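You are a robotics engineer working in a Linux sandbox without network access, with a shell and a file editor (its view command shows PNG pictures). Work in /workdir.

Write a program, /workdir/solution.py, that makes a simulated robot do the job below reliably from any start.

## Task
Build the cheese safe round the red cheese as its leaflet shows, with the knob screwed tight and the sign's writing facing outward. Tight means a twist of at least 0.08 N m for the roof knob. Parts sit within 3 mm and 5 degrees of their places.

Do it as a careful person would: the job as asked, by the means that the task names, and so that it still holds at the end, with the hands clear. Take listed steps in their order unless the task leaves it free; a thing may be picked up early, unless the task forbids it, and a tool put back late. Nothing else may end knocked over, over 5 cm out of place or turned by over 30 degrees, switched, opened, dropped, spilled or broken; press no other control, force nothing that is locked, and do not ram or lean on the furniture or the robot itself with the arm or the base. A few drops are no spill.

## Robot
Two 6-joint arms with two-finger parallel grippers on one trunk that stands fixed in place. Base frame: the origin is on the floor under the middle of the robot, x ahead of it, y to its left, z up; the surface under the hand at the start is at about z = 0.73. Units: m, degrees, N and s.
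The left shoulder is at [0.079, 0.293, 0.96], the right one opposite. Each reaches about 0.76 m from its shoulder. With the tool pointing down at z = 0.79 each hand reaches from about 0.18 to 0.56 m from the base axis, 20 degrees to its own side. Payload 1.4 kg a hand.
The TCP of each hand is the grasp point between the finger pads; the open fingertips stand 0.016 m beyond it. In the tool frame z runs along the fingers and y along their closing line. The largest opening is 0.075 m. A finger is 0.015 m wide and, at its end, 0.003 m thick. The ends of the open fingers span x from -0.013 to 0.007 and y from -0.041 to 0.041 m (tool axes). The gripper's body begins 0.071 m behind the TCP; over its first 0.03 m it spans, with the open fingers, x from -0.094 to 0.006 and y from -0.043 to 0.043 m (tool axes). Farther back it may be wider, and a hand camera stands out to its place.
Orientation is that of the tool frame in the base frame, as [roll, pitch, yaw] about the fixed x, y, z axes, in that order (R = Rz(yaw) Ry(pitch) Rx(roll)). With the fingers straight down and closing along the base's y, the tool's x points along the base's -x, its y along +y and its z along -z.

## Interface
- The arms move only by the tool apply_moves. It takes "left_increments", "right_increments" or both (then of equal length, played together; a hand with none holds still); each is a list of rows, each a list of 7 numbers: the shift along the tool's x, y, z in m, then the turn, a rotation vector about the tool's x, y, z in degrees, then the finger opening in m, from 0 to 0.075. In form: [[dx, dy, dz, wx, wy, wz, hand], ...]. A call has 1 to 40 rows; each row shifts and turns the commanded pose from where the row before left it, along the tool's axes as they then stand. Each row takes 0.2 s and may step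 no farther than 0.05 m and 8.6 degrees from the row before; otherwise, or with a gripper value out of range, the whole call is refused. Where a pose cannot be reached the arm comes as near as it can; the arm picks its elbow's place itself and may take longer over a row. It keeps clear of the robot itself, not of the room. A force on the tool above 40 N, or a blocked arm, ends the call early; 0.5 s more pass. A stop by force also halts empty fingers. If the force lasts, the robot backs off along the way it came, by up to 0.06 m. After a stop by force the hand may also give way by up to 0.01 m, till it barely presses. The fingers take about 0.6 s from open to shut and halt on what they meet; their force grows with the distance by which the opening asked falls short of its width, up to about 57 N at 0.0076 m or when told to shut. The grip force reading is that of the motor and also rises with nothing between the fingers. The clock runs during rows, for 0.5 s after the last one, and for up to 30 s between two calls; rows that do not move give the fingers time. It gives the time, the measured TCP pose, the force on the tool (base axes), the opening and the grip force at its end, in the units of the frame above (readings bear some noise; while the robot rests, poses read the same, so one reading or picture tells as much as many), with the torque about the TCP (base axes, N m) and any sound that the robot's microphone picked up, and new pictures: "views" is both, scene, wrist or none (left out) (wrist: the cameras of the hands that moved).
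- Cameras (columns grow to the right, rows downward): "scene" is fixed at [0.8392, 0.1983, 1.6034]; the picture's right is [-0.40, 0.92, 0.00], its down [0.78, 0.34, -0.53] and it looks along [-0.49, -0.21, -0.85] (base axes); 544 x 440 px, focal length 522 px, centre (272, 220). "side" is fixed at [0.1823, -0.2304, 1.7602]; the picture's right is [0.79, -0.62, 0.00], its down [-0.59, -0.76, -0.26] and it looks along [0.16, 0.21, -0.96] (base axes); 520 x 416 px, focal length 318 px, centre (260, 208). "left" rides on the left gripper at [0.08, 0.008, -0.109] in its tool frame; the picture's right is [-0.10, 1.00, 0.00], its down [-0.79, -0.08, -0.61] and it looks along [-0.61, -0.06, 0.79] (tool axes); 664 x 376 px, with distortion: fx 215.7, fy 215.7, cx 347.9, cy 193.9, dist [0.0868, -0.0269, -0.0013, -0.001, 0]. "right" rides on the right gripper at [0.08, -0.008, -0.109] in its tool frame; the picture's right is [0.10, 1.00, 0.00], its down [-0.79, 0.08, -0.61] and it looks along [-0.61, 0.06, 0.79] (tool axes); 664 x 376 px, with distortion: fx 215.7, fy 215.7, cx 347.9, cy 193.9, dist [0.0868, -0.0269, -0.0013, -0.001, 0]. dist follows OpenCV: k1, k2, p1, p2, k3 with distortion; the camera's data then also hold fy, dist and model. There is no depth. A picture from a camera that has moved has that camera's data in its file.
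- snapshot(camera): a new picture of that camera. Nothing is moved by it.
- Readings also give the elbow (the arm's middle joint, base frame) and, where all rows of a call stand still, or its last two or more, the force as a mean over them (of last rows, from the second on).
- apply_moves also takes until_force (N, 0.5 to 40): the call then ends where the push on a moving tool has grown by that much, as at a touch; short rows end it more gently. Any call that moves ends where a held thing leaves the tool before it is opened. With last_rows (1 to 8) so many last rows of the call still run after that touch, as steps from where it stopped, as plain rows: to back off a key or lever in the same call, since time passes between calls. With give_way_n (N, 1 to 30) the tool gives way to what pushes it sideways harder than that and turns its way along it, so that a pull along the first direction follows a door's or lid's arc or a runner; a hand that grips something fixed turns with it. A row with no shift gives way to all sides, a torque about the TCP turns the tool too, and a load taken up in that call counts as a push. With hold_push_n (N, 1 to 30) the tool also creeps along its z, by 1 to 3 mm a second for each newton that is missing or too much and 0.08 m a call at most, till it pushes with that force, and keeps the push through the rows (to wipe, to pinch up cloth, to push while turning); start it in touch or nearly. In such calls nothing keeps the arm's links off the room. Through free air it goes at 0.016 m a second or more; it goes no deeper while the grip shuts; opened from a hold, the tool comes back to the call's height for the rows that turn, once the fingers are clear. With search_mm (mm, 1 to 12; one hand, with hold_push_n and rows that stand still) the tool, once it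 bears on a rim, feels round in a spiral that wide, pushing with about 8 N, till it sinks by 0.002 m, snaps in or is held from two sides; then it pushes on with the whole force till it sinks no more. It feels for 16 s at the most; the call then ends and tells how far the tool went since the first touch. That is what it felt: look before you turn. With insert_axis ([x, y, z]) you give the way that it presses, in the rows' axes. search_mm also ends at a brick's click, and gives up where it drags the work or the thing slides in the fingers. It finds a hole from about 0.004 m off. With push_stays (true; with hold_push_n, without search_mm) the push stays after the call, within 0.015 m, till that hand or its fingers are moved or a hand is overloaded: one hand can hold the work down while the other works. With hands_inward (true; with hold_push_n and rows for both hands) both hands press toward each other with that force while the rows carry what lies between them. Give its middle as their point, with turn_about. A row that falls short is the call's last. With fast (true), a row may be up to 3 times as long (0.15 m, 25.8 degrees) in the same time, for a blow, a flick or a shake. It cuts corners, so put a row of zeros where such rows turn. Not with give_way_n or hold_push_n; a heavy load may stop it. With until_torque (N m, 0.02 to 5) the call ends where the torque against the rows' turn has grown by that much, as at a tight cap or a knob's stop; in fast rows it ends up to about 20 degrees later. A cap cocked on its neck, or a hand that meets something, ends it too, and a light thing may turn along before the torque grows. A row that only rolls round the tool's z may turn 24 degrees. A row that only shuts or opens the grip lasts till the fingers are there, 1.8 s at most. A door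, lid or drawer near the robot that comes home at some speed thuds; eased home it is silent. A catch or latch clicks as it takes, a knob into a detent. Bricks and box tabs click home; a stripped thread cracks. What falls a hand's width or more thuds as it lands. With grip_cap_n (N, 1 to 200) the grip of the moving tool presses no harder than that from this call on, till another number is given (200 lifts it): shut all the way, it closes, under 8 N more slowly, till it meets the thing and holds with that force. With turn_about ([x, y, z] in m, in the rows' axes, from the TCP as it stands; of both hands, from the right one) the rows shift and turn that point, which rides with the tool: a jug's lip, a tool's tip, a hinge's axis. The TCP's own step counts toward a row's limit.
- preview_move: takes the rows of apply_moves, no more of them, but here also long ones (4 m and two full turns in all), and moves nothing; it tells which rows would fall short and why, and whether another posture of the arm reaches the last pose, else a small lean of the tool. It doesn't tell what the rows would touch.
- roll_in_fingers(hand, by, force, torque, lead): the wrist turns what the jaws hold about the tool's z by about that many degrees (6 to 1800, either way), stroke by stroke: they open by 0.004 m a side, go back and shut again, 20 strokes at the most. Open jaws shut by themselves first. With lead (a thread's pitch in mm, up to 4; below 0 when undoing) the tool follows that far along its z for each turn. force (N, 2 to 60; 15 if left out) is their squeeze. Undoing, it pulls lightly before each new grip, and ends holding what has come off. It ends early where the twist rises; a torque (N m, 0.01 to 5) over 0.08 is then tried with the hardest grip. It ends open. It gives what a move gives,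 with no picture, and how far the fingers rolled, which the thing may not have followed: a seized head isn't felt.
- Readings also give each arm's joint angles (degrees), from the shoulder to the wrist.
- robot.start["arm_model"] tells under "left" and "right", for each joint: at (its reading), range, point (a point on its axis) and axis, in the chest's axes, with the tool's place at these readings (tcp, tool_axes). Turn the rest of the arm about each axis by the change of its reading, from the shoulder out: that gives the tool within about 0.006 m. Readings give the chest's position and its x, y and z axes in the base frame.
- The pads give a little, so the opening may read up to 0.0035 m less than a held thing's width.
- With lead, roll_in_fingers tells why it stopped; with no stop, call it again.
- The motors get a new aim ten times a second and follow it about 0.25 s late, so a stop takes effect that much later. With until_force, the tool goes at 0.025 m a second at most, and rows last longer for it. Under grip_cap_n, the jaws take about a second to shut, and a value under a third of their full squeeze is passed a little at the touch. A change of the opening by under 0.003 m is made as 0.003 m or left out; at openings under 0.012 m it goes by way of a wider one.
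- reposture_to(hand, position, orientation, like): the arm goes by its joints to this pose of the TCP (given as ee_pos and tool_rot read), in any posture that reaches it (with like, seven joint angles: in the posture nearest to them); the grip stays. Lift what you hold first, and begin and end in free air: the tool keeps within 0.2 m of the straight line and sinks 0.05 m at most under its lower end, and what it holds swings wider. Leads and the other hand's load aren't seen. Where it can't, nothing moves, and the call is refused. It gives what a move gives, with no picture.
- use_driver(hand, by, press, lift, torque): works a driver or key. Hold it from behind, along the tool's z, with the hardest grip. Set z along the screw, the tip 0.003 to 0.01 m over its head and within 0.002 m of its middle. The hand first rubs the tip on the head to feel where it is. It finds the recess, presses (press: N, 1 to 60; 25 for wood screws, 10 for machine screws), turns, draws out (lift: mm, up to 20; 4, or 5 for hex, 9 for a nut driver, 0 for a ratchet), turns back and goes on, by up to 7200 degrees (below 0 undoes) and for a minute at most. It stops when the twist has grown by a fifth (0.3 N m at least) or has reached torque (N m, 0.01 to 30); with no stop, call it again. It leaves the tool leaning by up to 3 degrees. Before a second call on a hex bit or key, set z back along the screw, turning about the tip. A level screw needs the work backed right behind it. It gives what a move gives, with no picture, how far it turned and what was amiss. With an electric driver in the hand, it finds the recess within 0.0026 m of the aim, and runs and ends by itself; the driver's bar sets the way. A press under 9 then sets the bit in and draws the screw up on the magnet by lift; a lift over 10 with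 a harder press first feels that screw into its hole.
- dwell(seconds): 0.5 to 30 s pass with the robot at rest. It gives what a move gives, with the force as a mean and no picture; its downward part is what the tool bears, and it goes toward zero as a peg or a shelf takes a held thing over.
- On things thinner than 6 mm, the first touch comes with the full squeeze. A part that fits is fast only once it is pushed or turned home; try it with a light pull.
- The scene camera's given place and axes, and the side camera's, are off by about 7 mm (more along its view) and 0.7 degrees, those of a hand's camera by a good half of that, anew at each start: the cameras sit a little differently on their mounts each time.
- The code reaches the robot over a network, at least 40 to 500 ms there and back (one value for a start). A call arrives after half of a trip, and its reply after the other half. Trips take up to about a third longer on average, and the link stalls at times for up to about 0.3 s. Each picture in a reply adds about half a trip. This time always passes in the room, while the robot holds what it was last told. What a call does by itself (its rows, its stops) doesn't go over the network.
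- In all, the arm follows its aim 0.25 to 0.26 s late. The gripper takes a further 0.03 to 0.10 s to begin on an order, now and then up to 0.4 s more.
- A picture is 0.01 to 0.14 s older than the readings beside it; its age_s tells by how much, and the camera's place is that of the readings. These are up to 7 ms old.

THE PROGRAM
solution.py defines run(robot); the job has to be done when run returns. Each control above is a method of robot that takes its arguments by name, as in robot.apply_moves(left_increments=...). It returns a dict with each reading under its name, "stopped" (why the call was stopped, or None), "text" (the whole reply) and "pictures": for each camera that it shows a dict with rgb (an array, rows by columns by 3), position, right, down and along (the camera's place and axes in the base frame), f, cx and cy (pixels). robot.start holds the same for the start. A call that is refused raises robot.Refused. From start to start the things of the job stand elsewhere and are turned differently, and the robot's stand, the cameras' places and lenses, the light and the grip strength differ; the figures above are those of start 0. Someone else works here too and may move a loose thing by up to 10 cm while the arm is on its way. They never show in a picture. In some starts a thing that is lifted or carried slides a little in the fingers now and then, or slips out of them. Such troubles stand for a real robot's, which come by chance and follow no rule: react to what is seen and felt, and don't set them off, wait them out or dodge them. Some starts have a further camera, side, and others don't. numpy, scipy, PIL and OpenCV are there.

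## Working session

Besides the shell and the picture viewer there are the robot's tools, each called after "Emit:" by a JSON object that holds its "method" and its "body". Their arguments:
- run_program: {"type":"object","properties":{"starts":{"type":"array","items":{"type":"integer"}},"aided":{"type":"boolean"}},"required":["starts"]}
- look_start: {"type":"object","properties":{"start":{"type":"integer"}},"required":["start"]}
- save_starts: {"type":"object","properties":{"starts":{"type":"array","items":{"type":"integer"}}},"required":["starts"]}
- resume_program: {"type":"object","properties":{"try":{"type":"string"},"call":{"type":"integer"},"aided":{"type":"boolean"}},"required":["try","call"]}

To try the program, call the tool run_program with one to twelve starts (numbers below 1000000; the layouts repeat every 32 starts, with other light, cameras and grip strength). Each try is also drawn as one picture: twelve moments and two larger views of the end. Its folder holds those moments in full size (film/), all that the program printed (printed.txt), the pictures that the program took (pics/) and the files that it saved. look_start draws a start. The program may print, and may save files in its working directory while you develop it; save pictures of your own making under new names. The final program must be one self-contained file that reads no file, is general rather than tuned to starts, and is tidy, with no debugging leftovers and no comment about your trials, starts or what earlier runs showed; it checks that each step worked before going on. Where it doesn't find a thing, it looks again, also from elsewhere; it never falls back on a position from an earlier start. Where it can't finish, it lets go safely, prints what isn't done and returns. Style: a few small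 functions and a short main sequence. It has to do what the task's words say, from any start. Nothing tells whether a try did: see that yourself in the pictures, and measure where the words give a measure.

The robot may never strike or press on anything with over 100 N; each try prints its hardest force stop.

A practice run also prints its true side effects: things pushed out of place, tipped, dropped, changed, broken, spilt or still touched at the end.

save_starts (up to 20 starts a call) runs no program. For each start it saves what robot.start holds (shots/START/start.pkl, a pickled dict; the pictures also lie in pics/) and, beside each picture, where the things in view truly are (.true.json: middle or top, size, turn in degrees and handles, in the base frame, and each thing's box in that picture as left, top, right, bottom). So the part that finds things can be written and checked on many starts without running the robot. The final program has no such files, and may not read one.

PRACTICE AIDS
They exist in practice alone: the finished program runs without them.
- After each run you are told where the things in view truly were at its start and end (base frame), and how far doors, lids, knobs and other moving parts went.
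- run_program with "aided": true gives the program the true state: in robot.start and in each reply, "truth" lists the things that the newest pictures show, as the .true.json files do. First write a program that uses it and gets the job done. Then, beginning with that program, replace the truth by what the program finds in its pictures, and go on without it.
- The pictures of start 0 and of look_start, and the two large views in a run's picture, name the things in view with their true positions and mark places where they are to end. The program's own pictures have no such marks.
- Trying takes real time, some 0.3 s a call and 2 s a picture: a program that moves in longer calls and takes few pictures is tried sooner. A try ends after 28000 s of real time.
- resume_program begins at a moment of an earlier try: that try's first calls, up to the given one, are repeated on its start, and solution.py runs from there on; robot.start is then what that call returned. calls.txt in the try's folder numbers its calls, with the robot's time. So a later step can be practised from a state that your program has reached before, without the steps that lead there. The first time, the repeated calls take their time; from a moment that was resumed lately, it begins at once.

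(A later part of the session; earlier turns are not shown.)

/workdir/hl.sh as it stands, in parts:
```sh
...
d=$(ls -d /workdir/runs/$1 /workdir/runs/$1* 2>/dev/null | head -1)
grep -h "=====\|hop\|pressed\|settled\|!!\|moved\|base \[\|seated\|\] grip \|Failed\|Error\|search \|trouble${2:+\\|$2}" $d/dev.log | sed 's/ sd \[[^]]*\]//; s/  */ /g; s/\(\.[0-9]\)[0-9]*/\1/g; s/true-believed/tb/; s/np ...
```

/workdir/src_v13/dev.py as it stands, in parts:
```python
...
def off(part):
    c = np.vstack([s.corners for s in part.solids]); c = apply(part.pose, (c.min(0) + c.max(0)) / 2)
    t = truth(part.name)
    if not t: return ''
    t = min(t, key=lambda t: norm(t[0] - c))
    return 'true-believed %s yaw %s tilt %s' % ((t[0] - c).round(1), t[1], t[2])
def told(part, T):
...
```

```bash
cd /workdir && for s in 1018 1023 1037 1048 1024 1027 1031 1041 1052 1050 1055 1026; do echo "== $s"; grep -h "search " runs/047_start$s/dev.log | sed 's/array//g; s/true-believed/tb/' | cut -c1-150; done
```

```text
== 1018
[5] search cheese merit 1.18 (([-111.59, -295.75,    9.94]), np.float64(0.6809314127941241), 'tb [-0.5  0.5  0.6] yaw 89.0 tilt 0')
[6] search dish merit 1.34 (([-132.56, -169.38,   10.41]), np.float64(0.32820567520863636), 'tb [ 0.6  0.4 -0.4] yaw 155.0 tilt 0')
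[7] search knob merit 1.20 (([  0.61, 154.75,  18.7 ]), np.float64(69.11372934282309), 'tb [-1.6 -1.3  1. ] yaw -63.0 tilt 0')
[9] search knob merit 1.22 (([  6.49, 164.8 ,  10.18]), np.float64(0.6466495664127543), 'tb [ 0.4  0.1 -0.2] yaw -63.0 tilt 0')
[10] search dish merit 1.36 (([-132.67, -169.42,   10.49]), np.float64(1.0676817557025786), 'tb [ 0.8  0.3 -0.5] yaw 155.0 tilt 0')
[39] search knob merit 0.80 False
[40] search knob merit 1.09 (([  6.8 , 164.79,  10.2 ]), np.float64(0.7833443634796176), 'tb [ 0.1  0.  -0.2] yaw -63.0 tilt 0')
[44] search knob merit 1.30 (([  6.84, 164.64,   9.91]), np.float64(0.6497861023598244), 'tb [0.1 0.2 0.1] yaw -63.0 tilt 0')
[69] search knob merit 1.21 (([-169.22, -121.39,   10.01]), np.float64(0.6266165404857045), 'tb [-0.9  0.3 -0. ] yaw 116.0 tilt 0')
[73] search knob merit 1.33 (([-169.43, -121.3 ,    9.47]), np.float64(0.9389069960841375), 'tb [-0.8  0.2  0.5] yaw 116.0 tilt 0')
[88] search cheese merit 0.80 False
[89] search cheese merit 1.19 (([-110.61, -310.58,    5.11]), np.float64(1.1120685312719953), 'tb [-1.4 15.2  5.4] yaw 89.0 tilt 0')
[91] search cheese merit 1.30 (([-111.69, -294.37,   11.15]), np.float64(0.48616663343392247), 'tb [-0.4 -0.8 -0.6] yaw 89.0 tilt 0')
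[425] search knob merit 0.80 False
[426] search knob merit 1.28 (([-169.21, -123.57,    9.96]), np.float64(0.6444951847652108), 'tb [-0.7  2.4  0. ] yaw 116.0 tilt 0')
[428] search knob merit 1.25 (([-170.01, -121.72,   10.33]), np.float64(0.4762379271914461), 'tb [ 0.   0.6 -0.3] yaw 116.0 tilt 0')
== 1023
[5] search cheese merit 0.80 False
[6] search cheese merit 1.23 (([-172.36, -284.47,    6.35]), np.float64(4.167516007963775), 'tb [-1.1  9.1  4.2] yaw 154.0 tilt 0')
[8] search cheese merit 1.39 (([-173.75, -273.51,   11.34]), np.float64(0.6501657486727312), 'tb [-0.  -0.4 -0.8] yaw 154.0 tilt 0')
[9] search dish merit 1.43 (([-143.18, -163.19,    9.93]), np.float64(0.27791251194275135), 'tb [0.2 0.1 0. ] yaw -102.0 tilt 0')
[10] search knob merit 1.34 (([-209.05,  -57.28,    8.99]), np.float64(69.35769484907736), 'tb [ 0.  -0.2 -0.3] yaw -75.0 tilt 69')
[12] search knob merit 1.28 (([-209.24,  -56.87,    8.64]), np.float64(69.2354504888786), 'tb [ 0.2 -0.4  0. ] yaw -75.0 tilt 69')
[13] search dish merit 1.36 (([-143.74, -163.21,   10.37]), np.float64(0.7313254392555185), 'tb [ 0.6  0.3 -0.4] yaw -102.0 tilt 0')
[42] search knob merit 1.23 (([-210.55,  -56.74,    8.42]), np.float64(68.25472380319734), 'tb [1.5 0.7 0. ] yaw -75.0 tilt 68')
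[44] search knob merit 1.17 (([-209.7 ,  -56.68,    8.97]), np.float64(68.39602122177368), 'tb [ 0.6  0.9 -0.5] yaw -75.0 tilt 68')
[70] search knob merit 1.36 (([-169.49, -119.91,   10.45]), np.float64(0.18904958579237216), 'tb [ 0.5 -0.1 -0.5] yaw 34.0 tilt 0')
[74] search knob merit 1.49 (([-169.45, -120.02,   10.41]), np.float64(0.15326937562036178), 'tb [ 0.5 -0.  -0.4] yaw 34.0 tilt 0')
[90] search cheese merit 0.80 False
[91] search cheese merit 1.22 (([-174.04, -287.35,    5.56]), np.float64(2.8360973682102775), 'tb [ 0.5 12.5  5. ] yaw 154.0 tilt 0')
[93] search cheese merit 1.36 (([-173.56, -274.04,   10.89]), np.float64(0.988479469550066), 'tb [-0.2 -0.2 -0.4] yaw 154.0 tilt 0')
[438] search knob merit 0.80 False
[439] search knob merit 1.28 (([-168.9 , -121.48,    9.89]), np.float64(0.20130148757874441), 'tb [-0.1  1.4  0.1] yaw 34.0 tilt 0')
[441] search knob merit 1.34 (([-169.43, -119.5 ,   10.31]), np.float64(0.17672587213469337), 'tb [ 0.4 -0.5 -0.3] yaw 34.0 tilt 0')
== 1037
[5] search cheese merit 0.80 False
[6] search cheese merit 0.80 False
[8] search cheese merit 1.05 (([-200.91, -327.97,    5.61]), np.float64(13.542380954005843), 'tb [ 0.4 -0.3  1.5] yaw 2.0 tilt 19')
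[9] search dish merit 1.29 (([-145.14, -153.07,    9.9 ]), np.float64(0.9525599189592197), 'tb [0.3 0.1 0.1] yaw -90.0 tilt 0')
[10] search knob merit 0.80 False
[11] search knob merit 0.80 False
[13] search knob merit 0.80 False
[15] search knob merit 1.14 (([-222.29,  139.16,    0.05]), np.float64(0.06132822054309708), 'tb [ 0.3 -0.2 -0. ] yaw -80.0 tilt 0')
[17] search knob merit 1.14 (([-222.58,  139.16,   -0.09]), np.float64(0.36925516809420467), 'tb [ 0.5 -0.2  0.1] yaw -80.0 tilt 0')
[18] search dish merit 1.33 (([-145.22, -153.3 ,   10.08]), np.float64(0.26874651798097465), 'tb [ 0.3  0.3 -0.1] yaw -90.0 tilt 0')
[62] search cheese merit 0.80 False
[63] search cheese merit 0.80 False
[65] search cheese merit 1.11 (([-201.38, -326.04,    7.15]), np.float64(18.817976327384546), 'tb [ 0.2 -0.3  0.4] yaw 2.0 tilt 19')
[86] search cheese merit 1.20 (([-199.27, -331.4 ,    7.03]), np.float64(18.142736421300928), 'tb [-0.2 -1.2 -0.5] yaw -9.0 tilt 16')
[422] search knob merit 0.80 False
[423] search knob merit 0.80 False
[425] search knob merit 0.80 False
[427] search knob merit 1.17 (([-222.28,  139.02,    0.05]), np.float64(0.2637113349600045), 'tb [ 0.2 -0.  -0.1] yaw -80.0 tilt 0')
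[429] search knob merit 1.21 (([-222.29,  139.18,   -0.01]), np.float64(0.37936037379328846), 'tb [ 0.2 -0.1  0. ] yaw -80.0 tilt 0')
[639] search sign merit 0.98 (([-31.5 , 251.75,  13.25]), np.float64(0.5167309521421716), 'tb [-0.6  0.1 -0.3] yaw -90.0 tilt 0')
[640] search sign merit 0.98 (([-31.4 , 252.18,  13.05]), np.float64(0.18646559423482872), 'tb [-0.5 -0.2 -0.1] yaw -90.0 tilt 0')
== 1048
[5] search cheese merit 0.80 False
[6] search cheese merit 0.80 False
[8] search cheese merit 1.12 (([-117.49, -357.68,   -0.5 ]), np.float64(0.8200168335532128), 'tb [-0.8 -0.4  1. ] yaw -168.0 tilt 0')
[9] search dish merit 1.17 (([-144.9 , -153.18,   10.31]), np.float64(0.4566573567074502), 'tb [-0.   0.1 -0.3] yaw -90.0 tilt 0')
[10] search knob merit 1.38 (([-206.37,    5.55,    9.77]), np.float64(0.3941142856380613), 'tb [-0.5 -0.5  0.2] yaw 102.0 tilt 0')
[12] search knob merit 1.25 (([-206.61,    4.42,   10.54]), np.float64(0.5220017002297512), 'tb [-0.3  0.5 -0.5] yaw 102.0 tilt 0')
[13] search dish merit 1.17 (([-145.14, -152.94,   10.66]), np.float64(0.09495907880176528), 'tb [ 0.2 -0.1 -0.7] yaw -90.0 tilt 0')
[15] search dish merit 1.27 (([-144.86, -153.04,   10.71]), np.float64(0.881963198738584), 'tb [ 0.   0.  -0.7] yaw -90.0 tilt 0')
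[44] search cheese merit 1.17 (([-118.38, -360.94,   -0.04]), np.float64(2.213617940967393), 'tb [0.  2.2 0.6] yaw -168.0 tilt 0')
[46] search cheese merit 1.26 (([-117.89, -357.55,    1.31]), np.float64(1.6274120157466219), 'tb [-0.7 -0.4 -0.8] yaw -168.0 tilt 0')
[154] search post merit 1.15 (([ 71.05, 306.24,  27.76]), np.float64(0.2910334317363044), 'tb [-0.3 -0.3  1. ] yaw -90.0 tilt 0')
[444] search knob merit 0.80 False
[445] search knob merit 0.80 False
[447] search knob merit 1.45 (([-206.37,    5.58,    9.91]), np.float64(0.46553829735620234), 'tb [-0.5 -0.6  0.1] yaw 102.0 tilt 0')
[449] search knob merit 1.23 (([-206.68,    4.9 ,   10.42]), np.float64(0.3150214659196568), 'tb [-0.2  0.1 -0.4] yaw 102.0 tilt 0')
[644] search sign merit 0.94 (([-29.88, 252.25,  13.82]), np.float64(0.21440481458056784), 'tb [-0.1 -2.2 -0.8] yaw -90.0 tilt 0')
[645] search sign merit 0.96 (([-29.83, 252.8 ,  13.85]), np.float64(0.3315328877621703), 'tb [-0.1 -2.7 -0.8] yaw -90.0 tilt 0')
== 1024
[5] search cheese merit 0.80 False
[6] search cheese merit 1.03 (([-143.59, -362.17,   -0.86]), np.float64(1.4112379062558562), 'tb [-0.4  3.7  1.4] yaw -114.0 tilt 0')
[8] search cheese merit 1.23 (([-144.39, -358.23,    0.87]), np.float64(0.7220032799710381), 'tb [ 0.2  0.1 -0.4] yaw -114.0 tilt 0')
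[9] search dish merit 1.11 (([-145.35, -154.18,   10.35]), np.float64(0.47563576010430986), 'tb [ 0.4  1.3 -0.4] yaw -90.0 tilt 0')
[11] search dish merit 1.29 (([-144.8 , -153.01,    9.17]), np.float64(1.1807126518960604), 'tb [-0.   0.1  0.8] yaw -90.0 tilt 0')
[12] search knob merit 1.47 (([-200.42,   -0.54,    9.94]), np.float64(1.3028006548199764), 'tb [0.2 0.2 0.1] yaw 103.0 tilt 0')
[16] search knob merit 1.25 (([-200.56,   -0.99,   10.46]), np.float64(1.417800836488947), 'tb [ 0.4  0.7 -0.5] yaw 103.0 tilt 0')
[17] search dish merit 1.32 (([-144.87, -153.23,    9.76]), np.float64(0.34408621173801884), 'tb [-0.1  0.2  0.2] yaw -90.0 tilt 0')
[58] search cheese merit 0.80 False
[59] search cheese merit 1.19 (([-144.08, -360.11,    0.29]), np.float64(1.9411441752891008), 'tb [0.  1.4 0.2] yaw -114.0 tilt 0')
[61] search cheese merit 1.29 (([-143.91, -358.15,    1.08]), np.float64(0.42245513867177903), 'tb [-0.2  0.1 -0.6] yaw -114.0 tilt 0')
[397] search knob merit 0.80 False
[398] search knob merit 1.52 (([-199.69,   -0.57,   10.  ]), np.float64(0.06408573729398824), 'tb [-0.3  0.6 -0. ] yaw 103.0 tilt 0')
[400] search knob merit 1.27 (([-199.77,   -0.17,   10.03]), np.float64(0.33824908380600904), 'tb [-0.2  0.3 -0. ] yaw 103.0 tilt 0')
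[615] search sign merit 1.03 (([-31.94, 252.71,  13.47]), np.float64(0.5720719327487093), 'tb [-0.3 -0.8 -0.5] yaw -90.0 tilt 0')
[616] search sign merit 1.03 (([-31.96, 252.48,  13.08]), np.float64(0.535826558384861), 'tb [-0.2 -0.4 -0.1] yaw -90.0 tilt 0')
== 1027
[5] search cheese merit 0.95 (([-139.73, -311.92,    9.61]), np.float64(0.7945500971483249), 'tb [-1.   0.8  0.9] yaw 86.0 tilt 0')
[7] search cheese merit 1.42 (([-141.05, -310.92,   11.42]), np.float64(0.8965676293173381), 'tb [-0.1 -0.4 -0.9] yaw 86.0 tilt 0')
[8] search dish merit 1.36 (([-144.69, -152.85,    9.36]), np.float64(0.06009420502248738), 'tb [-0.3 -0.2  0.6] yaw -90.0 tilt 0')
[9] search knob merit 0.80 False
[10] search knob merit 1.46 (([-204.97,   55.56,    9.99]), np.float64(0.46936396473842357), 'tb [-0.1  0.4  0. ] yaw 119.0 tilt 0')
[14] search knob merit 1.36 (([-205.25,   55.46,    9.83]), np.float64(0.939130460014575), 'tb [0.  0.4 0.2] yaw 119.0 tilt 0')
[15] search dish merit 1.38 (([-145.2 , -153.13,   10.04]), np.float64(0.4524469381915013), 'tb [ 0.1  0.1 -0.1] yaw -90.0 tilt 0')
[17] search dish merit 1.34 (([-145.01, -153.31,    9.82]), np.float64(0.8644483709969001), 'tb [0.1 0.4 0.2] yaw -90.0 tilt 0')
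[61] search cheese merit 0.80 False
[62] search cheese merit 1.11 (([-140.61, -322.9 ,    6.64]), np.float64(6.062134222608402), 'tb [-0.3  9.7  4. ] yaw 86.0 tilt 0')
[64] search cheese merit 1.36 (([-140.76, -310.93,   11.1 ]), np.float64(1.2106513320275178), 'tb [-0.5 -0.4 -0.6] yaw 86.0 tilt 0')
[409] search knob merit 0.80 False
[410] search knob merit 1.41 (([-204.87,   54.31,    9.72]), np.float64(0.6769914544675807), 'tb [-0.1  1.5  0.3] yaw 119.0 tilt 0')
[412] search knob merit 1.11 (([-204.96,   55.91,   10.46]), np.float64(0.5047545951449418), 'tb [ 0.  -0.  -0.5] yaw 119.0 tilt 0')
== 1031
[5] search cheese merit 1.06 (([-168.17, -299.91,   10.02]), np.float64(1.0061614654360989), 'tb [-0.6  0.2  0.5] yaw 6.0 tilt 0')
[6] search dish merit 1.34 (([-145.75, -153.24,   10.61]), np.float64(0.7430055724546776), 'tb [ 0.7  0.4 -0.6] yaw -90.0 tilt 0')
[7] search knob merit 1.23 (([-206.05,  -76.85,    9.88]), np.float64(1.0327471221980813), 'tb [-0.   0.6  0.1] yaw 20.0 tilt 0')
[9] search knob merit 1.34 (([-206.16,  -76.94,    9.87]), np.float64(1.2544738749406348), 'tb [0.  0.6 0.1] yaw 20.0 tilt 0')
[10] search dish merit 1.36 (([-145.87, -153.11,   10.92]), np.float64(0.7395760200874812), 'tb [ 0.8  0.1 -0.9] yaw -90.0 tilt 0')
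[53] search cheese merit 0.80 False
[54] search cheese merit 1.10 (([-169.54, -331.26,   -0.24]), np.float64(1.3448620353234038), 'tb [ 0.4 31.7 10.8] yaw 6.0 tilt 0')
[56] search cheese merit 1.09 (([-168.68, -301.13,   10.72]), np.float64(0.37569810098747947), 'tb [-0.4  1.  -0.2] yaw 6.0 tilt 0')
[554] search knob merit 0.80 False
[555] search knob merit 1.29 (([-205.87,  -77.17,   10.07]), np.float64(0.31943890152300725), 'tb [-0.2  1.1 -0.1] yaw 20.0 tilt 0')
[557] search knob merit 1.29 (([-205.93,  -76.52,   10.06]), np.float64(0.5116656566949597), 'tb [-0.1  0.7 -0.1] yaw 20.0 tilt 0')
== 1041
[5] search cheese merit 0.80 False
[6] search cheese merit 1.16 (([-154.54, -354.02,   -0.73]), np.float64(1.210905050923955), 'tb [-0.5  2.6  1.2] yaw 162.0 tilt 0')
[8] search cheese merit 1.36 (([-154.92, -350.99,    0.95]), np.float64(0.19261866370080882), 'tb [-0.1  0.  -0.4] yaw 162.0 tilt 0')
[9] search dish merit 1.35 (([-124.04, -170.65,    9.99]), np.float64(0.43626782344486426), 'tb [ 0.1  0.6 -0. ] yaw 107.0 tilt 0')
[11] search dish merit 1.35 (([-123.87, -170.36,    9.66]), np.float64(0.9484788126291415), 'tb [0.  0.3 0.3] yaw 107.0 tilt 0')
[12] search knob merit 1.36 (([-202.91,  -43.68,    9.95]), np.float64(1.018450726875228), 'tb [-0.1  0.4  0.1] yaw -122.0 tilt 0')
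[16] search knob merit 1.30 (([-203.07,  -43.77,   10.  ]), np.float64(1.0507275762087316), 'tb [0.  0.5 0. ] yaw -122.0 tilt 0')
[17] search dish merit 1.36 (([-124.3 , -170.14,   10.05]), np.float64(0.4485794766839307), 'tb [ 0.2  0.2 -0.1] yaw 107.0 tilt 0')
[19] search dish merit 1.35 (([-124.5 , -170.09,   10.3 ]), np.float64(0.4053128286012308), 'tb [ 0.5  0.2 -0.3] yaw 107.0 tilt 0')
[58] search cheese merit 0.80 False
[59] search cheese merit 1.20 (([-154.82, -353.06,    0.12]), np.float64(1.747153991511762), 'tb [-0.1  1.4  0.4] yaw 162.0 tilt 0')
[61] search cheese merit 1.36 (([-154.76, -352.31,    0.54]), np.float64(1.1809016618046448), 'tb [-0.7  1.2 -0. ] yaw 162.0 tilt 0')
[494] search knob merit 0.80 False
[495] search knob merit 1.29 (([-203.04,  -45.32,    9.83]), np.float64(0.812747335374775), 'tb [0.1 2.1 0.2] yaw -122.0 tilt 0')
[497] search knob merit 1.21 (([-203.29,  -43.85,   10.23]), np.float64(0.32818516285900856), 'tb [ 0.3  0.8 -0.2] yaw -122.0 tilt 0')
== 1052
[5] search cheese merit 0.80 False
[6] search cheese merit 0.80 False
[8] search cheese merit 1.14 (([-129.53, -346.29,    0.92]), np.float64(1.4044694005995368), 'tb [ 0.2 -0.3 -0.4] yaw -1.0 tilt 0')
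[9] search dish merit 1.22 (([-145.03, -153.41,    9.73]), np.float64(0.7790500914936502), 'tb [0.2 0.5 0.2] yaw -90.0 tilt 0')
[10] search knob merit 1.38 (([-188.9 ,  -70.54,    9.73]), np.float64(0.9658137664928431), 'tb [-0.1  0.3  0.3] yaw 78.0 tilt 0')
[12] search knob merit 1.20 (([-189.03,  -70.88,    9.92]), np.float64(1.3146996466304977), 'tb [-0.   0.5  0.1] yaw 78.0 tilt 0')
[13] search dish merit 1.25 (([-145.27, -153.3 ,   10.37]), np.float64(1.094086634832964), 'tb [ 0.4  0.1 -0.4] yaw -90.0 tilt 0')
[42] search cheese merit 0.80 False
[43] search cheese merit 1.01 (([-128.88, -349.06,   -0.43]), np.float64(1.0495937984425903), 'tb [-0.2  2.4  0.9] yaw -1.0 tilt 0')
[45] search cheese merit 1.30 (([-128.29, -346.58,    1.11]), np.float64(1.070116603510059), 'tb [-1.  -0.2 -0.6] yaw -1.0 tilt 0')
[424] search knob merit 0.80 False
[425] search knob merit 0.80 False
[427] search knob merit 1.41 (([-188.68,  -70.9 ,   10.05]), np.float64(1.3479683729532101), 'tb [-0.3  0.6 -0. ] yaw 78.0 tilt 0')
[429] search knob merit 1.21 (([-188.72,  -70.86,    9.74]), np.float64(1.6874533452841538), 'tb [-0.3  0.4  0.3] yaw 78.0 tilt 0')
[625] search sign merit 0.80 False
[626] search sign merit 0.80 False
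[628] search sign merit 0.80 False
[630] search sign merit 0.80 False
[634] search sign merit 0.80 False
[636] search sign merit 1.19 (([-31.43, 251.34,  13.43]), np.float64(0.48438474868908027), 'tb [ 0.3 -0.5 -0.4] yaw -90.0 tilt 0')
[637] search sign merit 1.19 (([-31.44, 251.38,  13.38]), np.float64(0.5187714383114886), 'tb [ 0.3 -0.5 -0.4] yaw -90.0 tilt 0')
== 1050
[5] search cheese merit 1.16 (([-111.59, -295.71,   10.06]), np.float64(0.7734894656822774), 'tb [-0.4  0.4  0.4] yaw 89.0 tilt 0')
[6] search dish merit 1.33 (([-132.67, -169.33,   10.52]), np.float64(0.7351379567044092), 'tb [ 0.7  0.2 -0.5] yaw 155.0 tilt 0')
[7] search knob merit 1.29 (([  0.97, 154.54,  18.72]), np.float64(69.27783323793625), 'tb [-1.9 -1.1  1. ] yaw -63.0 tilt 0')
[9] search knob merit 1.40 (([  7.16, 164.69,   9.92]), np.float64(0.5936328953728787), 'tb [-0.2  0.2  0.1] yaw -63.0 tilt 0')
[10] search dish merit 1.37 (([-132.93, -169.38,   10.92]), np.float64(0.3137959801690215), 'tb [ 0.9  0.3 -0.9] yaw 155.0 tilt 0')
[39] search knob merit 0.80 False
[40] search knob merit 1.12 (([  7.31, 164.37,   9.84]), np.float64(0.16121723269694682), 'tb [-0.3  0.6  0.2] yaw -63.0 tilt 0')
[44] search knob merit 1.45 (([  6.5 , 164.77,  10.09]), np.float64(0.948523890004915), 'tb [ 0.3  0.1 -0.1] yaw -63.0 tilt 0')
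[69] search knob merit 1.36 (([-169.92, -120.  ,    9.3 ]), np.float64(0.75909810748633), 'tb [-1.1 -0.2  0.7] yaw 115.0 tilt 0')
[73] search knob merit 1.45 (([-170.56, -120.16,    9.82]), np.float64(1.2457133316865245), 'tb [-0.7  0.   0.2] yaw 115.0 tilt 0')
[88] search cheese merit 0.80 False
[89] search cheese merit 1.27 (([-110.93, -309.49,    5.72]), np.float64(3.3811546836347963), 'tb [-1.2 13.3  4.8] yaw 89.0 tilt 0')
[91] search cheese merit 1.38 (([-111.64, -294.63,   11.19]), np.float64(0.8524110983178245), 'tb [-0.3 -0.7 -0.7] yaw 89.0 tilt 0')
[435] search knob merit 0.80 False
[436] search knob merit 1.30 (([-170.45, -121.93,    9.76]), np.float64(0.646533990284998), 'tb [-0.5  1.8  0.2] yaw 115.0 tilt 0')
[438] search knob merit 1.33 (([-170.92, -120.33,    9.99]), np.float64(0.45639440722680463), 'tb [0.  0.3 0. ] yaw 115.0 tilt 0')
== 1055
[5] search cheese merit 0.80 False
[6] search cheese merit 0.98 (([-171.63, -287.12,    5.05]), np.float64(3.218685999493566), 'tb [-2.3 14.3  5.5] yaw 154.0 tilt 0')
[8] search cheese merit 1.24 (([-173.57, -272.91,   11.54]), np.float64(1.5544949366829763), 'tb [-0.1 -0.7 -1. ] yaw 154.0 tilt 0')
[9] search dish merit 1.26 (([-142.81, -162.68,    9.75]), np.float64(0.06045958951183253), 'tb [-0.2 -0.3  0.2] yaw -102.0 tilt 0')
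[10] search knob merit 1.27 (([-208.81,  -56.99,    8.88]), np.float64(68.89847509241551), 'tb [-0.3 -0.6 -0.3] yaw -75.0 tilt 69')
[12] search knob merit 1.24 (([-209.04,  -57.13,    9.28]), np.float64(69.48913328473837), 'tb [-0.  -0.1 -0.5] yaw -75.0 tilt 69')
[13] search dish merit 1.32 (([-143.02, -163.17,    9.86]), np.float64(0.5455249279056227), 'tb [0.  0.3 0.1] yaw -102.0 tilt 0')
[43] search knob merit 1.28 (([-209.33,  -56.64,    9.13]), np.float64(68.79405672080588), 'tb [ 0.3  0.7 -0.6] yaw -75.0 tilt 68')
[45] search knob merit 1.17 (([-209.58,  -56.58,    8.86]), np.float64(68.07280522254217), 'tb [ 0.5  0.7 -0.5] yaw -75.0 tilt 68')
[71] search knob merit 1.26 (([-129.54, -122.58,   10.26]), np.float64(0.40237136814389673), 'tb [ 0.5  0.7 -0.3] yaw 33.0 tilt 0')
[75] search knob merit 1.43 (([-129.46, -122.45,   10.33]), np.float64(0.37072625039176227), 'tb [ 0.4  0.5 -0.3] yaw 33.0 tilt 0')
[91] search cheese merit 0.80 False
[92] search cheese merit 1.19 (([-173.82, -292.21,    3.49]), np.float64(2.855174973744528), 'tb [ 0.8 18.5  7. ] yaw 154.0 tilt 0')
[94] search cheese merit 1.29 (([-173.81, -274.2 ,   10.78]), np.float64(1.02401506426365), 'tb [-0.4 -0.1 -0.3] yaw 154.0 tilt 0')
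[519] search knob merit 0.80 False
[520] search knob merit 1.27 (([-128.38, -127.1 ,    9.04]), np.float64(0.913784941624299), 'tb [-0.6  4.9  1. ] yaw 33.0 tilt 0')
[522] search knob merit 1.30 (([-129.02, -122.27,   10.22]), np.float64(0.1753159587503662), 'tb [-0.   0.3 -0.2] yaw 33.0 tilt 0')
== 1026
[5] search cheese merit 0.80 False
[6] search cheese merit 1.03 (([-177.59, -348.09,    0.29]), np.float64(7.689061932747947), 'tb [-0.9 10.8  5.4] yaw 85.0 tilt 15')
[8] search cheese merit 1.08 (([-179.29, -336.5 ,    5.8 ]), np.float64(12.8397881246476), 'tb [0.3 1.1 0.2] yaw 85.0 tilt 15')
[9] search dish merit 1.34 (([-159.29, -162.81,   10.15]), np.float64(0.3403984254919102), 'tb [ 0.3  0.8 -0.2] yaw 175.0 tilt 0')
[11] search dish merit 1.36 (([-158.97, -162.16,    9.44]), np.float64(0.8405056670837894), 'tb [0.1 0.1 0.5] yaw 175.0 tilt 0')
[12] search knob merit 1.33 (([-217.16,  151.09,    0.02]), np.float64(0.21475082284953215), 'tb [ 0.1 -0.1 -0. ] yaw 168.0 tilt 0')
[14] search knob merit 1.25 (([-217.27,  151.09,    0.  ]), np.float64(0.3235430568477099), 'tb [ 0.2 -0.1 -0. ] yaw 168.0 tilt 0')
[15] search dish merit 1.33 (([-159.21, -162.05,    9.96]), np.float64(1.0827048784175766), 'tb [0.4 0.1 0. ] yaw 175.0 tilt 0')
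[29] search dish merit 1.27 (([-141.29, -253.48,    9.37]), np.float64(0.8085856421120615), 'tb [-0.6  0.4  0.6] yaw 178.0 tilt 0')
[72] search cheese merit 0.80 False
[73] search cheese merit 1.01 (([-179.02, -337.02,    4.95]), np.float64(10.746777236113212), 'tb [-0.6 -0.2  0.9] yaw 85.0 tilt 15')
[75] search cheese merit 1.07 (([-179.97, -335.8 ,    6.21]), np.float64(14.808975545655729), 'tb [ 0.2 -0.  -0. ] yaw 85.0 tilt 15')
[438] search knob merit 1.39 (([-217.32,  150.36,    0.02]), np.float64(0.4824532976741764), 'tb [ 0.2  0.7 -0. ] yaw 168.0 tilt 0')
[442] search knob merit 1.14 (([-217.17,  150.94,    0.41]), np.float64(0.053046005604361034), 'tb [ 0.2  0.1 -0.4] yaw 168.0 tilt 0')
```

```bash
cd /workdir && for s in 1031 1023 1024 1027 1052 1050; do echo "== $s"; ./sm.sh 047_start$s | cut -c1-260 | grep -v "^looking\|^clear\|^making\|^drawing\|^writing"; done; awk -F'[][]' '$2>=65 && $2<=100' runs/047_start1037/dev.log | grep -v "   fit" | cut -c1-200
```

```text
== 1031
dish@9 -2 s0.9(0.5 -0.3 -0.6) tb[0.4 0.3 0.6]t0
cheese@52 1 1 s0.6(0.5 -0.4 0.1) tb[-1. -0.1 0.4]t0
post 1@85 R-1.4 15 15 15 15 15 R-0.9 14 -1 s0.8(0.4 0.5 -0.2) tb[-0.4 0.6 1. ]t0
post 2@160 F43:-3.2 R4.2 -0 s0.8(-0.1 -0. 0.0) tb[0. 0.1 0.7]t0
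post 3@195 F52:3.3 R0.2 0 s0.7(0.0 0.1 0.2) tb[-0.1 -0.2 0.5]t0
post 4@229 R0.0 -0 s0.7(-0.1 0.1 0.2) tb[-0.1 -0.1 0.5]t0
screen 1@263 R-0.6 95 103 95 103 95 R-1.0 95 102 94 103 102 R-0.4 96 103 103 103 103 R-4.5 -1 s0.7(-0.4 0.0 0.2) tb[0.7 0.6 -0.2]t0
screen 2@377 R-1.0 -1 s0.8(0.4 0.1 0.1) tb[-0.8 0.4 -0.1]t0
screen 3@413 R-0.3 94 94 95 94 94 R-0.6 95 94 94 -1 s0.8(0.0 0.8 0.0) tb[0.3 0.3 -0.1]t0
screen 4@488 R0.3 -1 s0.9(1.2 -0.0 -0.2) tb[-0.7 1.2 0.2]t0
roof@524 F108:-5.4 -0 s0.8(-0.5 1.1 0.3) tb[-0.1 0.3 -0.9]t0
knob@553 -1 s0.8(-0.4 1.2 0.4) tb[0.1 0.2 -0.4]t0
screwing@584 k18.0 8 10 7 5 10 7 9 7 7 13 8 5 11 5 7 6 k16.3 8 10 10 9 7 8 8 8 8 6 6 7 11 8 6 10 k14.7 6 10 11 10 7 7 5 4 8 6 8 8 10 9 10 9 k12.6 9 8 7 4 9 21 k11.8 45
sign@748 R-0.2 -0 s0.4(0.5 -0.5 0.3) tb[0.2 0.5 -0.3]t0
end real 1458 s cpu 148@784
== 1023
dish@12 -1 s0.9(-0.0 -0.1 -0.4) tb[0.2 0.3 0.5]t0
cheese@89 0 s0.7(-0.6 0.1 0.3) tb[-0.6 0.6 0.2]t0
post 1@118 R0.7 -0 s0.8(0.0 -0.0 0.8) tb[-0.2 0.3 -0.1]t0
post 2@155 F54:2.9 R0.4 15 15 -0 s0.7(-0.1 -0.4 0.0) tb[-0.5 0. 0.7]t0
post 3@200 R0.8 -0 s0.7(0.1 -0.2 -0.0) tb[-0.8 0.3 0.8]t0
post 4@234 R0.2 0 s0.7(-0.1 0.2 0.4) tb[0.4 -0.1 0.3]t0
screen 1@268 R-0.5 -1 s0.9(0.5 -0.0 -0.1) tb[-0.3 -0.3 0.1]t0
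screen 2@304 R0.2 -1 s0.9(0.9 0.1 -0.1) tb[0.8 0.2 0.1]t0
screen 3@339 F93:-2.8 F94:4.2 R-0.0 -2 s0.9(0.0 -0.2 0.0) tb[1.5 -0.3 -0. ]t0
screen 4@373 R0.7 -1 s0.9(0.9 0.1 -0.5) tb[0.2 0.4 0.5]t0
roof@408 0 s0.7(0.2 0.4 0.4) tb[-0.5 -0.8 -0.9]t0
knob@437 -0 s0.8(0.1 0.6 0.5) tb[-0.5 -0.8 -0.6]t0
screwing@467 k18.2 9 8 9 5 11 2 11 10 3 9 6 1 k15.9 9 9 4 7 9 4 8 6 5 9 9 11 k14.6 7 12 7 8 8 8 7 11 8 9 10 7 k13.1 5 10 12 8 8 9 4 9 6 9 36 k11.9 41
sign@634 R-0.2 -1 s0.5(0.2 -0.8 0.2) tb[0.5 0.2 -0.3]t0
end real 1375 s cpu 158@669
== 1024
dish@16 -2 s0.8(-0.0 0.1 -0.8) tb[0.1 0.1 0.8]t0
cheese@57 1 1 s0.6(-0.1 -1.3 -0.1) tb[-0.8 0.1 0.6]t0
post 1@90 R0.3 -0 s0.7(0.1 0.2 -0.3) tb[-0.1 -0.3 1.1]t0
post 2@126 R1.3 0 s0.7(0.3 -0.0 -0.2) tb[0.2 0.5 1. ]t0
post 3@160 R0.3 -0 s0.7(0.0 -0.1 0.0) tb[-0. -0.1 0.7]t0
post 4@192 F60:-3.7 R5.3 0 s0.7(-0.0 0.1 0.0) tb[-0.4 0.7 0.7]t0
screen 1@226 F68:-5.1 R-1.8 -3 s0.8(0.8 0.1 -0.2) tb[-0.6 0.3 0.3]t0
screen 2@262 R-0.1 -1 s0.8(0.8 -0.2 -0.1) tb[0.2 0.1 0.1]t0
screen 3@297 R-0.3 -2 s0.8(-0.0 0.0 -0.0) tb[0.5 -0.1 0. ]t0
screen 4@332 R-0.0 -1 s0.9(1.0 -0.2 -0.3) tb[-0.7 0.3 0.4]t0
roof@368 -1 s0.7(0.2 0.4 0.1) tb[-0.1 -0.1 -0.7]t0
knob@396 -1 s0.7(0.2 0.4 0.1) tb[0. 0.1 -0.2]t0
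screwing@426 k18.0 8 10 4 12 4 7 7 7 5 5 5 10 k16.1 8 8 5 6 5 7 9 10 4 8 7 8 k14.8 11 9 8 8 10 9 10 10 8 1 7 8 k12.7 5 5 10 5 9 15 19 k12.1 24
sign@588 -0 R-0.4 -0 s0.5(0.2 -0.7 0.1) tb[-0.1 0.8 -0.1]t0
end real 1381 s cpu 155@651
== 1027
dish@14 -1 s0.9(1.1 -0.4 -0.6) tb[-0.1 -0.6 0.6]t0
cheese@60 2 2 1 s0.8(0.6 -0.6 0.3) tb[-1.1 0.9 0.2]t0
post 1@96 R-0.1 -0 s0.8(0.6 0.0 0.2) tb[-0.5 0.6 0.5]t0
post 2@132 R0.0 -0 s0.7(0.1 -0.2 -0.0) tb[0.3 0.9 0.8]t0
post 3@166 R0.2 0 s0.8(0.0 -0.2 0.2) tb[-0.3 0.8 0.5]t0
post 4@200 R-0.0 -0 s0.7(0.0 0.2 0.2) tb[0.3 0.3 0.5]t0
screen 1@233 R-1.0 -1 s0.9(0.4 -0.0 0.4) tb[1. 0.4 -0.5]t0
screen 2@270 R-0.5 -1 s0.8(0.3 -0.0 0.0) tb[-0.3 -0. -0.1]t0
screen 3@306 F84:4.2 F85:-3.6 R-0.5 95 -1 s0.7(0.0 0.5 0.0) tb[0.6 -0.4 -0.1]t0
screen 4@345 R-0.2 -1 s0.9(0.4 0.1 -0.2) tb[-0.1 -0.1 0.3]t0
roof@380 -0 s0.7(0.3 1. 0.5) tb[0.6 -0.4 -1. ]t0
knob@408 -1 s0.6(-0.0 0.4 0.8) tb[-0.7 -1.6 -0.9]t0
screwing@437 k18.2 8 11 8 9 6 7 7 7 5 10 8 9 k16.5 7 8 6 7 7 8 8 7 3 8 7 2 k14.9 3 12 7 7 6 9 6 10 7 6 7 9 k13.6 5 4 7 4 8 4 5 11 5 8 44 k12.2 49
sign@608 R-1.0 -0 s0.4(0.1 -0.4 0.4) tb[0.6 0.6 -0.4]t0
end real 1326 s cpu 150@646
== 1052
dish@12 -1 s0.8(-0.5 0.3 -0.7) tb[-0.4 0.8 0.7]t0
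cheese@41 F25:-4.6 0 s0.8(0.1 -0.6 0.1) tb[0.2 0.2 0.4]t0
post 1@69 R1.1 -1 s0.8(0.8 0.7 -0.1) tb[-0.2 -0.8 0.9]t0
post 2@106 R1.3 -0 s0.7(0.2 -0.1 -0.6) tb[0. 0. 1.4]t0
post 3@138 R0.3 -1 s0.8(0.1 -0.0 0.3) tb[0.1 -0.5 0.4]t0
post 4@172 F56:-8.9 R1.0 16 16 16 16 1 s0.7(-0.1 -0.3 0.1) tb[-0.6 -0.3 0.7]t0
screen 1@223 R-1.7 -2 s0.8(0.2 -0.0 0.2) tb[0.8 1.3 -0.3]t0
screen 2@260 R-0.8 -2 s0.7(-0.3 0.3 0.1) tb[-0.8 -1.3 -0.1]t0
screen 3@295 F81:-10.9 R3.4 94 95 94 95 94 R-1.1 -1 s0.8(0. -0.0 -0.1) tb[0.5 -1.8 0.1]t0
screen 4@359 R-0.3 -1 s0.9(1.0 -0.2 0.1) tb[-0.2 -1. -0.1]t0
roof@394 -0 s0.7(0.6 0.0 0.0) tb[-0.1 0. -0.5]t0
knob@423 -1 s0.6(0.3 0.1 0.1) tb[0.2 -0. -0.2]t0
screwing@455 k18.1 11 11 7 12 7 7 10 9 7 9 8 7 11 10 8 10 9 11 6 5 k15.9 6 7 10 11 7 8 8 3 10 3 7 7 11 10 6 9 9 9 9 9 k13.6 7 5 9 10 8 12 11 7 6 4 8 8 18 41 k12.3 29
sign@595 -0 R0.3 -0 s0.7(0.0 0.4 0.5) tb[0.6 1. -0.5]t0
end real 1507 s cpu 148@675
== 1050
dish@9 -1 s0.9(1.0 0.1 -0.8) tb[0.1 -0.3 0.8]t0
cheese@87 F37:-6.6 1 0 s0.7(0.8 -0.7 0.0) tb[-0.6 0.7 0.4]t0
post 1@119 R-0.3 15 -0 s0.8(0.3 0.2 0.1) tb[-0.6 -0.3 0.7]t0
post 2@160 R0.3 0 s0.6(0.1 -0.1 -0.1) tb[0.5 1.3 0.9]t0
post 3@195 R-0.2 -0 s0.7(-0.2 0.3 0.1) tb[-0.5 0.7 0.6]t0
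post 4@227 R-0.1 -0 s0.7(0.1 0.2 0.3) tb[0.6 -0.2 0.4]t0
screen 1@260 R-0.2 -0 s0.8(0.6 -0.0 0.1) tb[0.5 1. -0.1]t0
screen 2@296 R0.1 94 -1 s0.8(0.5 -0.0 -0.1) tb[-0. -0.2 0.2]t0
screen 3@335 R-0.3 -1 s0.8(0.0 -0.0 0.0) tb[0.9 -0.3 -0.1]t0
screen 4@369 R0.1 -1 s0.8(1.1 -0.1 -0.5) tb[0.3 1.5 0.5]t0
roof@405 -0 s0.7(1.0 0.0 0.2) tb[0.1 0.4 -0.8]t0
knob@434 -0 s0.7(0.9 0.3 0.4) tb[0.2 0.2 -0.5]t0
screwing@464 k18.1 6 10 7 11 12 9 4 4 3 8 10 5 k16.7 10 12 5 12 12 5 12 12 6 6 11 7 k14.7 7 11 8 7 9 3 9 15 6 9 9 7 k13.3 12 11 6 7 9 15 33 k12.1 26
sign@619 R-0.1 -0 s0.6(-0.3 0.0 0.3) tb[-0.1 0.2 -0.3]t0
end real 1366 s cpu 168@654
[65] right 1 rows {'views': 'wrist'} tool [-190.64 -258.17  207.4 ] lag [-0.55  1.46 -2.54] F [-0.1  0.9 -1.4] w 74.6 t 126.5
[65] picture 26 right
[65] search cheese merit 1.11 (array([-201.38, -326.04,    7.15]), np.float64(18.817976327384546), 'true-believed [ 0.2 -0.3  0.4] yaw 2.0 tilt 19')
[65] grip cheese right [-1.  1. 38.] lean 10 head -62 -60 merit 27
[65] travel left spare 0.0 12
[66] left 12 rows  tool [-77.4  266.98 160.05] lag [ 1.04 -0.66  0.48] F [ 4.6 -1.3 -0.3] w 0.0 t 131.5
[66] travel right spare 0.0 11
[67] right 11 rows  tool [-201.51 -337.65   84.12] lag [ 0.14 -0.07  0.67] F [-0.3  0.1  1.2] w 74.6 t 134.5
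[68] right 1 rows {'views': 'wrist'} tool [-201.62 -337.66   84.22] lag [ 0.04 -0.07  0.77] F [0.8 0.4 1.4] w 74.6 t 135.3
[68] picture 27 right
[68] hover cheese [-0.01  0.2   0.02  1.41 -0.05  0.9 ] true-believed [ 0.3 -1.   0.3] yaw 2.0 tilt 19
[69] right 6 rows  tool [-201.94 -337.24   44.75] lag [-0.21 -0.02  1.39] F [0.2 0.8 1. ] w 74.6 t 137.2
[70] right 9 rows  tool [-202.74 -336.74   43.11] lag [-0.98  0.45 -0.23] F [-0.8  0.4  0.9] w 74.6 t 139.6
[71] right 1 rows {'views': 'wrist'} tool [-202.75 -336.75   43.11] lag [-0.78  0.36 -0.18] F [-0.4  0.  -0.3] w 74.6 t 140.4
[71] picture 28 right
[72] right 9 rows  tool [-201.55 -336.76   43.26] lag [-0.63  0.81 -0.22] F [-0.6 -0.4  0.4] w 74.6 t 142.9
[73] right 3 rows {'grip_cap_n': 4.5} tool [-201.16 -337.36   43.46] lag [-0.23  0.21 -0.02] F [ 0.2 -0.3  0.1] w 55.1 t 145.5
[73] gripped cheese 55.1
[74] right 1 rows {'views': 'wrist'} tool [-201.16 -337.35   43.45] lag [-0.23  0.21 -0.02] F [ 0.2  0.5 -1.1] w 55.1 t 146.3
[74] picture 29 right
[75]    !! apply_moves stopped in row 6 (right hand): the held thing left the tool; the commanded pose is now the measured one []
[75]    !! stopped at [-201.21 -336.58   77.19] F [-0.2 -0.5  0.9]
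[75] trouble stopped in row 6 (right hand): the held thing left the tool; the commanded pose is now the measured one
[76] left 3 rows  tool [-78.27 266.99 158.94] lag [ 0.14 -0.66 -0.62] F [-0.5  0.1 -0.5] w 4.0 t 150.6
[77] left 3 rows  tool [-78.27 266.9  158.94] lag [ 0.14 -0.76 -0.62] F [ 0.1  0.5 -0.9] w 21.1 t 151.9
[78] left 6 rows  tool [-79.01 266.13 200.25] lag [-0.83 -0.75 -3.54] F [-1.  -0.2 -2.2] w 21.1 t 153.7
[79] left 9 rows  tool [-78.76 266.45 202.89] lag [-0.52 -0.44 -0.9 ] F [-1.1 -0.1 -0.6] w 21.1 t 156.1
[81] right 3 rows  tool [-202.09 -336.75   77.06] lag [-0.9 -0.2 -0.1] F [-0.7  1.2  0.6] w 4.0 t 158.7
[82] right 3 rows  tool [-202.18 -337.04   77.06] lag [-1.  -0.5 -0.1] F [ 0.   1.6 -0.5] w 21.1 t 160.1
[83] right 6 rows  tool [-204.39 -336.53  119.88] lag [-2.22  0.52 -2.15] F [ 0.7  1.  -0.4] w 21.1 t 161.9
[84] right 9 rows  tool [-203.41 -338.01  122.25] lag [-1.23 -0.94  0.29] F [ 1.5 -0.3  0.1] w 21.1 t 164.3
[85] left 1 rows {'views': 'wrist'} tool [-78.56 266.35 202.99] lag [-0.22 -0.45 -0.62] F [-1.6  0.  -0.6] w 21.1 t 165.1
[85] picture 30 left
[85] base [-38.44  41.86   0.    -0.     0.     0.46] [([-49.0, 42.0, 24.0], -90.0, 0)]
[86] right 1 rows {'views': 'wrist'} tool [-203.3  -337.52  122.24] lag [ 0.1  0.5 -0. ] F [-0.9  1.   0.3] w 21.1 t 168.0
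[86] picture 31 right
[86] search cheese merit 1.20 (array([-199.27, -331.4 ,    7.03]), np.float64(18.142736421300928), 'true-believed [-0.2 -1.2 -0.5] yaw -9.0 tilt 16')
[86] grip cheese right [ 0.  1. 38.] lean 10 head -86 -60 merit 27
[86] travel left spare 0.0 2
[87] left 2 rows  tool [-77.56 267.08 162.39] lag [1.04 0.22 2.44] F [ 0.3 -1.1  2.9] w 21.1 t 171.3
[88] left 3 rows  tool [-78.15 266.43 160.92] lag [ 0.44 -0.38  0.94] F [0.3 0.2 0. ] w 0.0 t 172.7
[88] travel right spare 0.0 5
[89] right 5 rows  tool [-196.88 -342.32   85.92] lag [ 1.94 -0.22  2.52] F [ 2.7 -1.8 -0.6] w 74.9 t 174.3
[90] right 1 rows {'views': 'wrist'} tool [-197.21 -342.3    85.91] lag [ 1.64 -0.22  2.52] F [ 0.1 -0.6  0.3] w 74.9 t 175.1
[90] picture 32 right
[90] hover cheese [ 0.04  0.98 -0.19 -3.01 -1.55  1.18] true-believed [-0.6 -1.3 -0.1] yaw -9.0 tilt 16
[91] right 6 rows  tool [-196.6  -341.77   45.07] lag [ 2.29 -0.81  1.91] F [-0.5 -1.3  2.7] w 74.9 t 177.1
[92] right 9 rows  tool [-198.32 -341.73   43.01] lag [ 0.61 -0.67 -0.19] F [ 0.3 -0.4  0.5] w 74.9 t 179.5
[93] right 1 rows {'views': 'wrist'} tool [-198.46 -341.75   43.01] lag [ 0.39 -0.53 -0.15] F [ 0.1  0.5 -0.8] w 74.9 t 180.3
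[93] picture 33 right
[94] right 3 rows {'grip_cap_n': 4.5} tool [-198.47 -341.83   43.02] lag [ 0.39 -0.43 -0.15] F [-0.1  0.2 -0.1] w 55.1 t 183.0
[94] gripped cheese 55.1
[95] right 1 rows {'views': 'wrist'} tool [-198.51 -341.84   43.02] lag [ 0.39 -0.43 -0.15] F [ 1.   0.7 -0.3] w 55.1 t 183.8
[95] picture 34 right
[96] right 6 rows  tool [-199.81 -340.22   75.39] lag [-1.    1.34 -2.93] F [ 0.3 -0.6 -1.8] w 55.1 t 185.7
[97] right 1 rows {'views': 'wrist'} tool [-199.75 -340.32   75.28] lag [-0.9   1.24 -3.03] F [-0.1 -0.3 -2. ] w 55.1 t 186.5
[97] picture 35 right
[97]    follow 35 cheese m 0.91 [ 0.14 -0.34 -0.1  -0.18 -0.11 -0.04] true-believed [-0.1 -1.1  0. ] yaw -9.0 tilt 16 0.91/91 0.91/92 0.91/91 0.14/78 0.92/91 0.92/92
[97] travel right spare -5.9 15
[98] right 15 rows  tool [-39.26  40.68 101.78] lag [-1.2  -1.51 -0.52] F [-8.2 -5.5 -1.3] w 55.1 t 198.2
[99] right 1 rows  tool [-37.67  42.19 100.79] lag [-0.43 -0.56 -0.5 ] F [ 3.2  2.2 -1.4] w 55.1 t 199.0
[100] right 9 rows  tool [-38.41  41.38  97.76] lag [-1.26 -1.34 -3.56] F [-1.8  0.  -0.8] w 55.1 t 201.3
```

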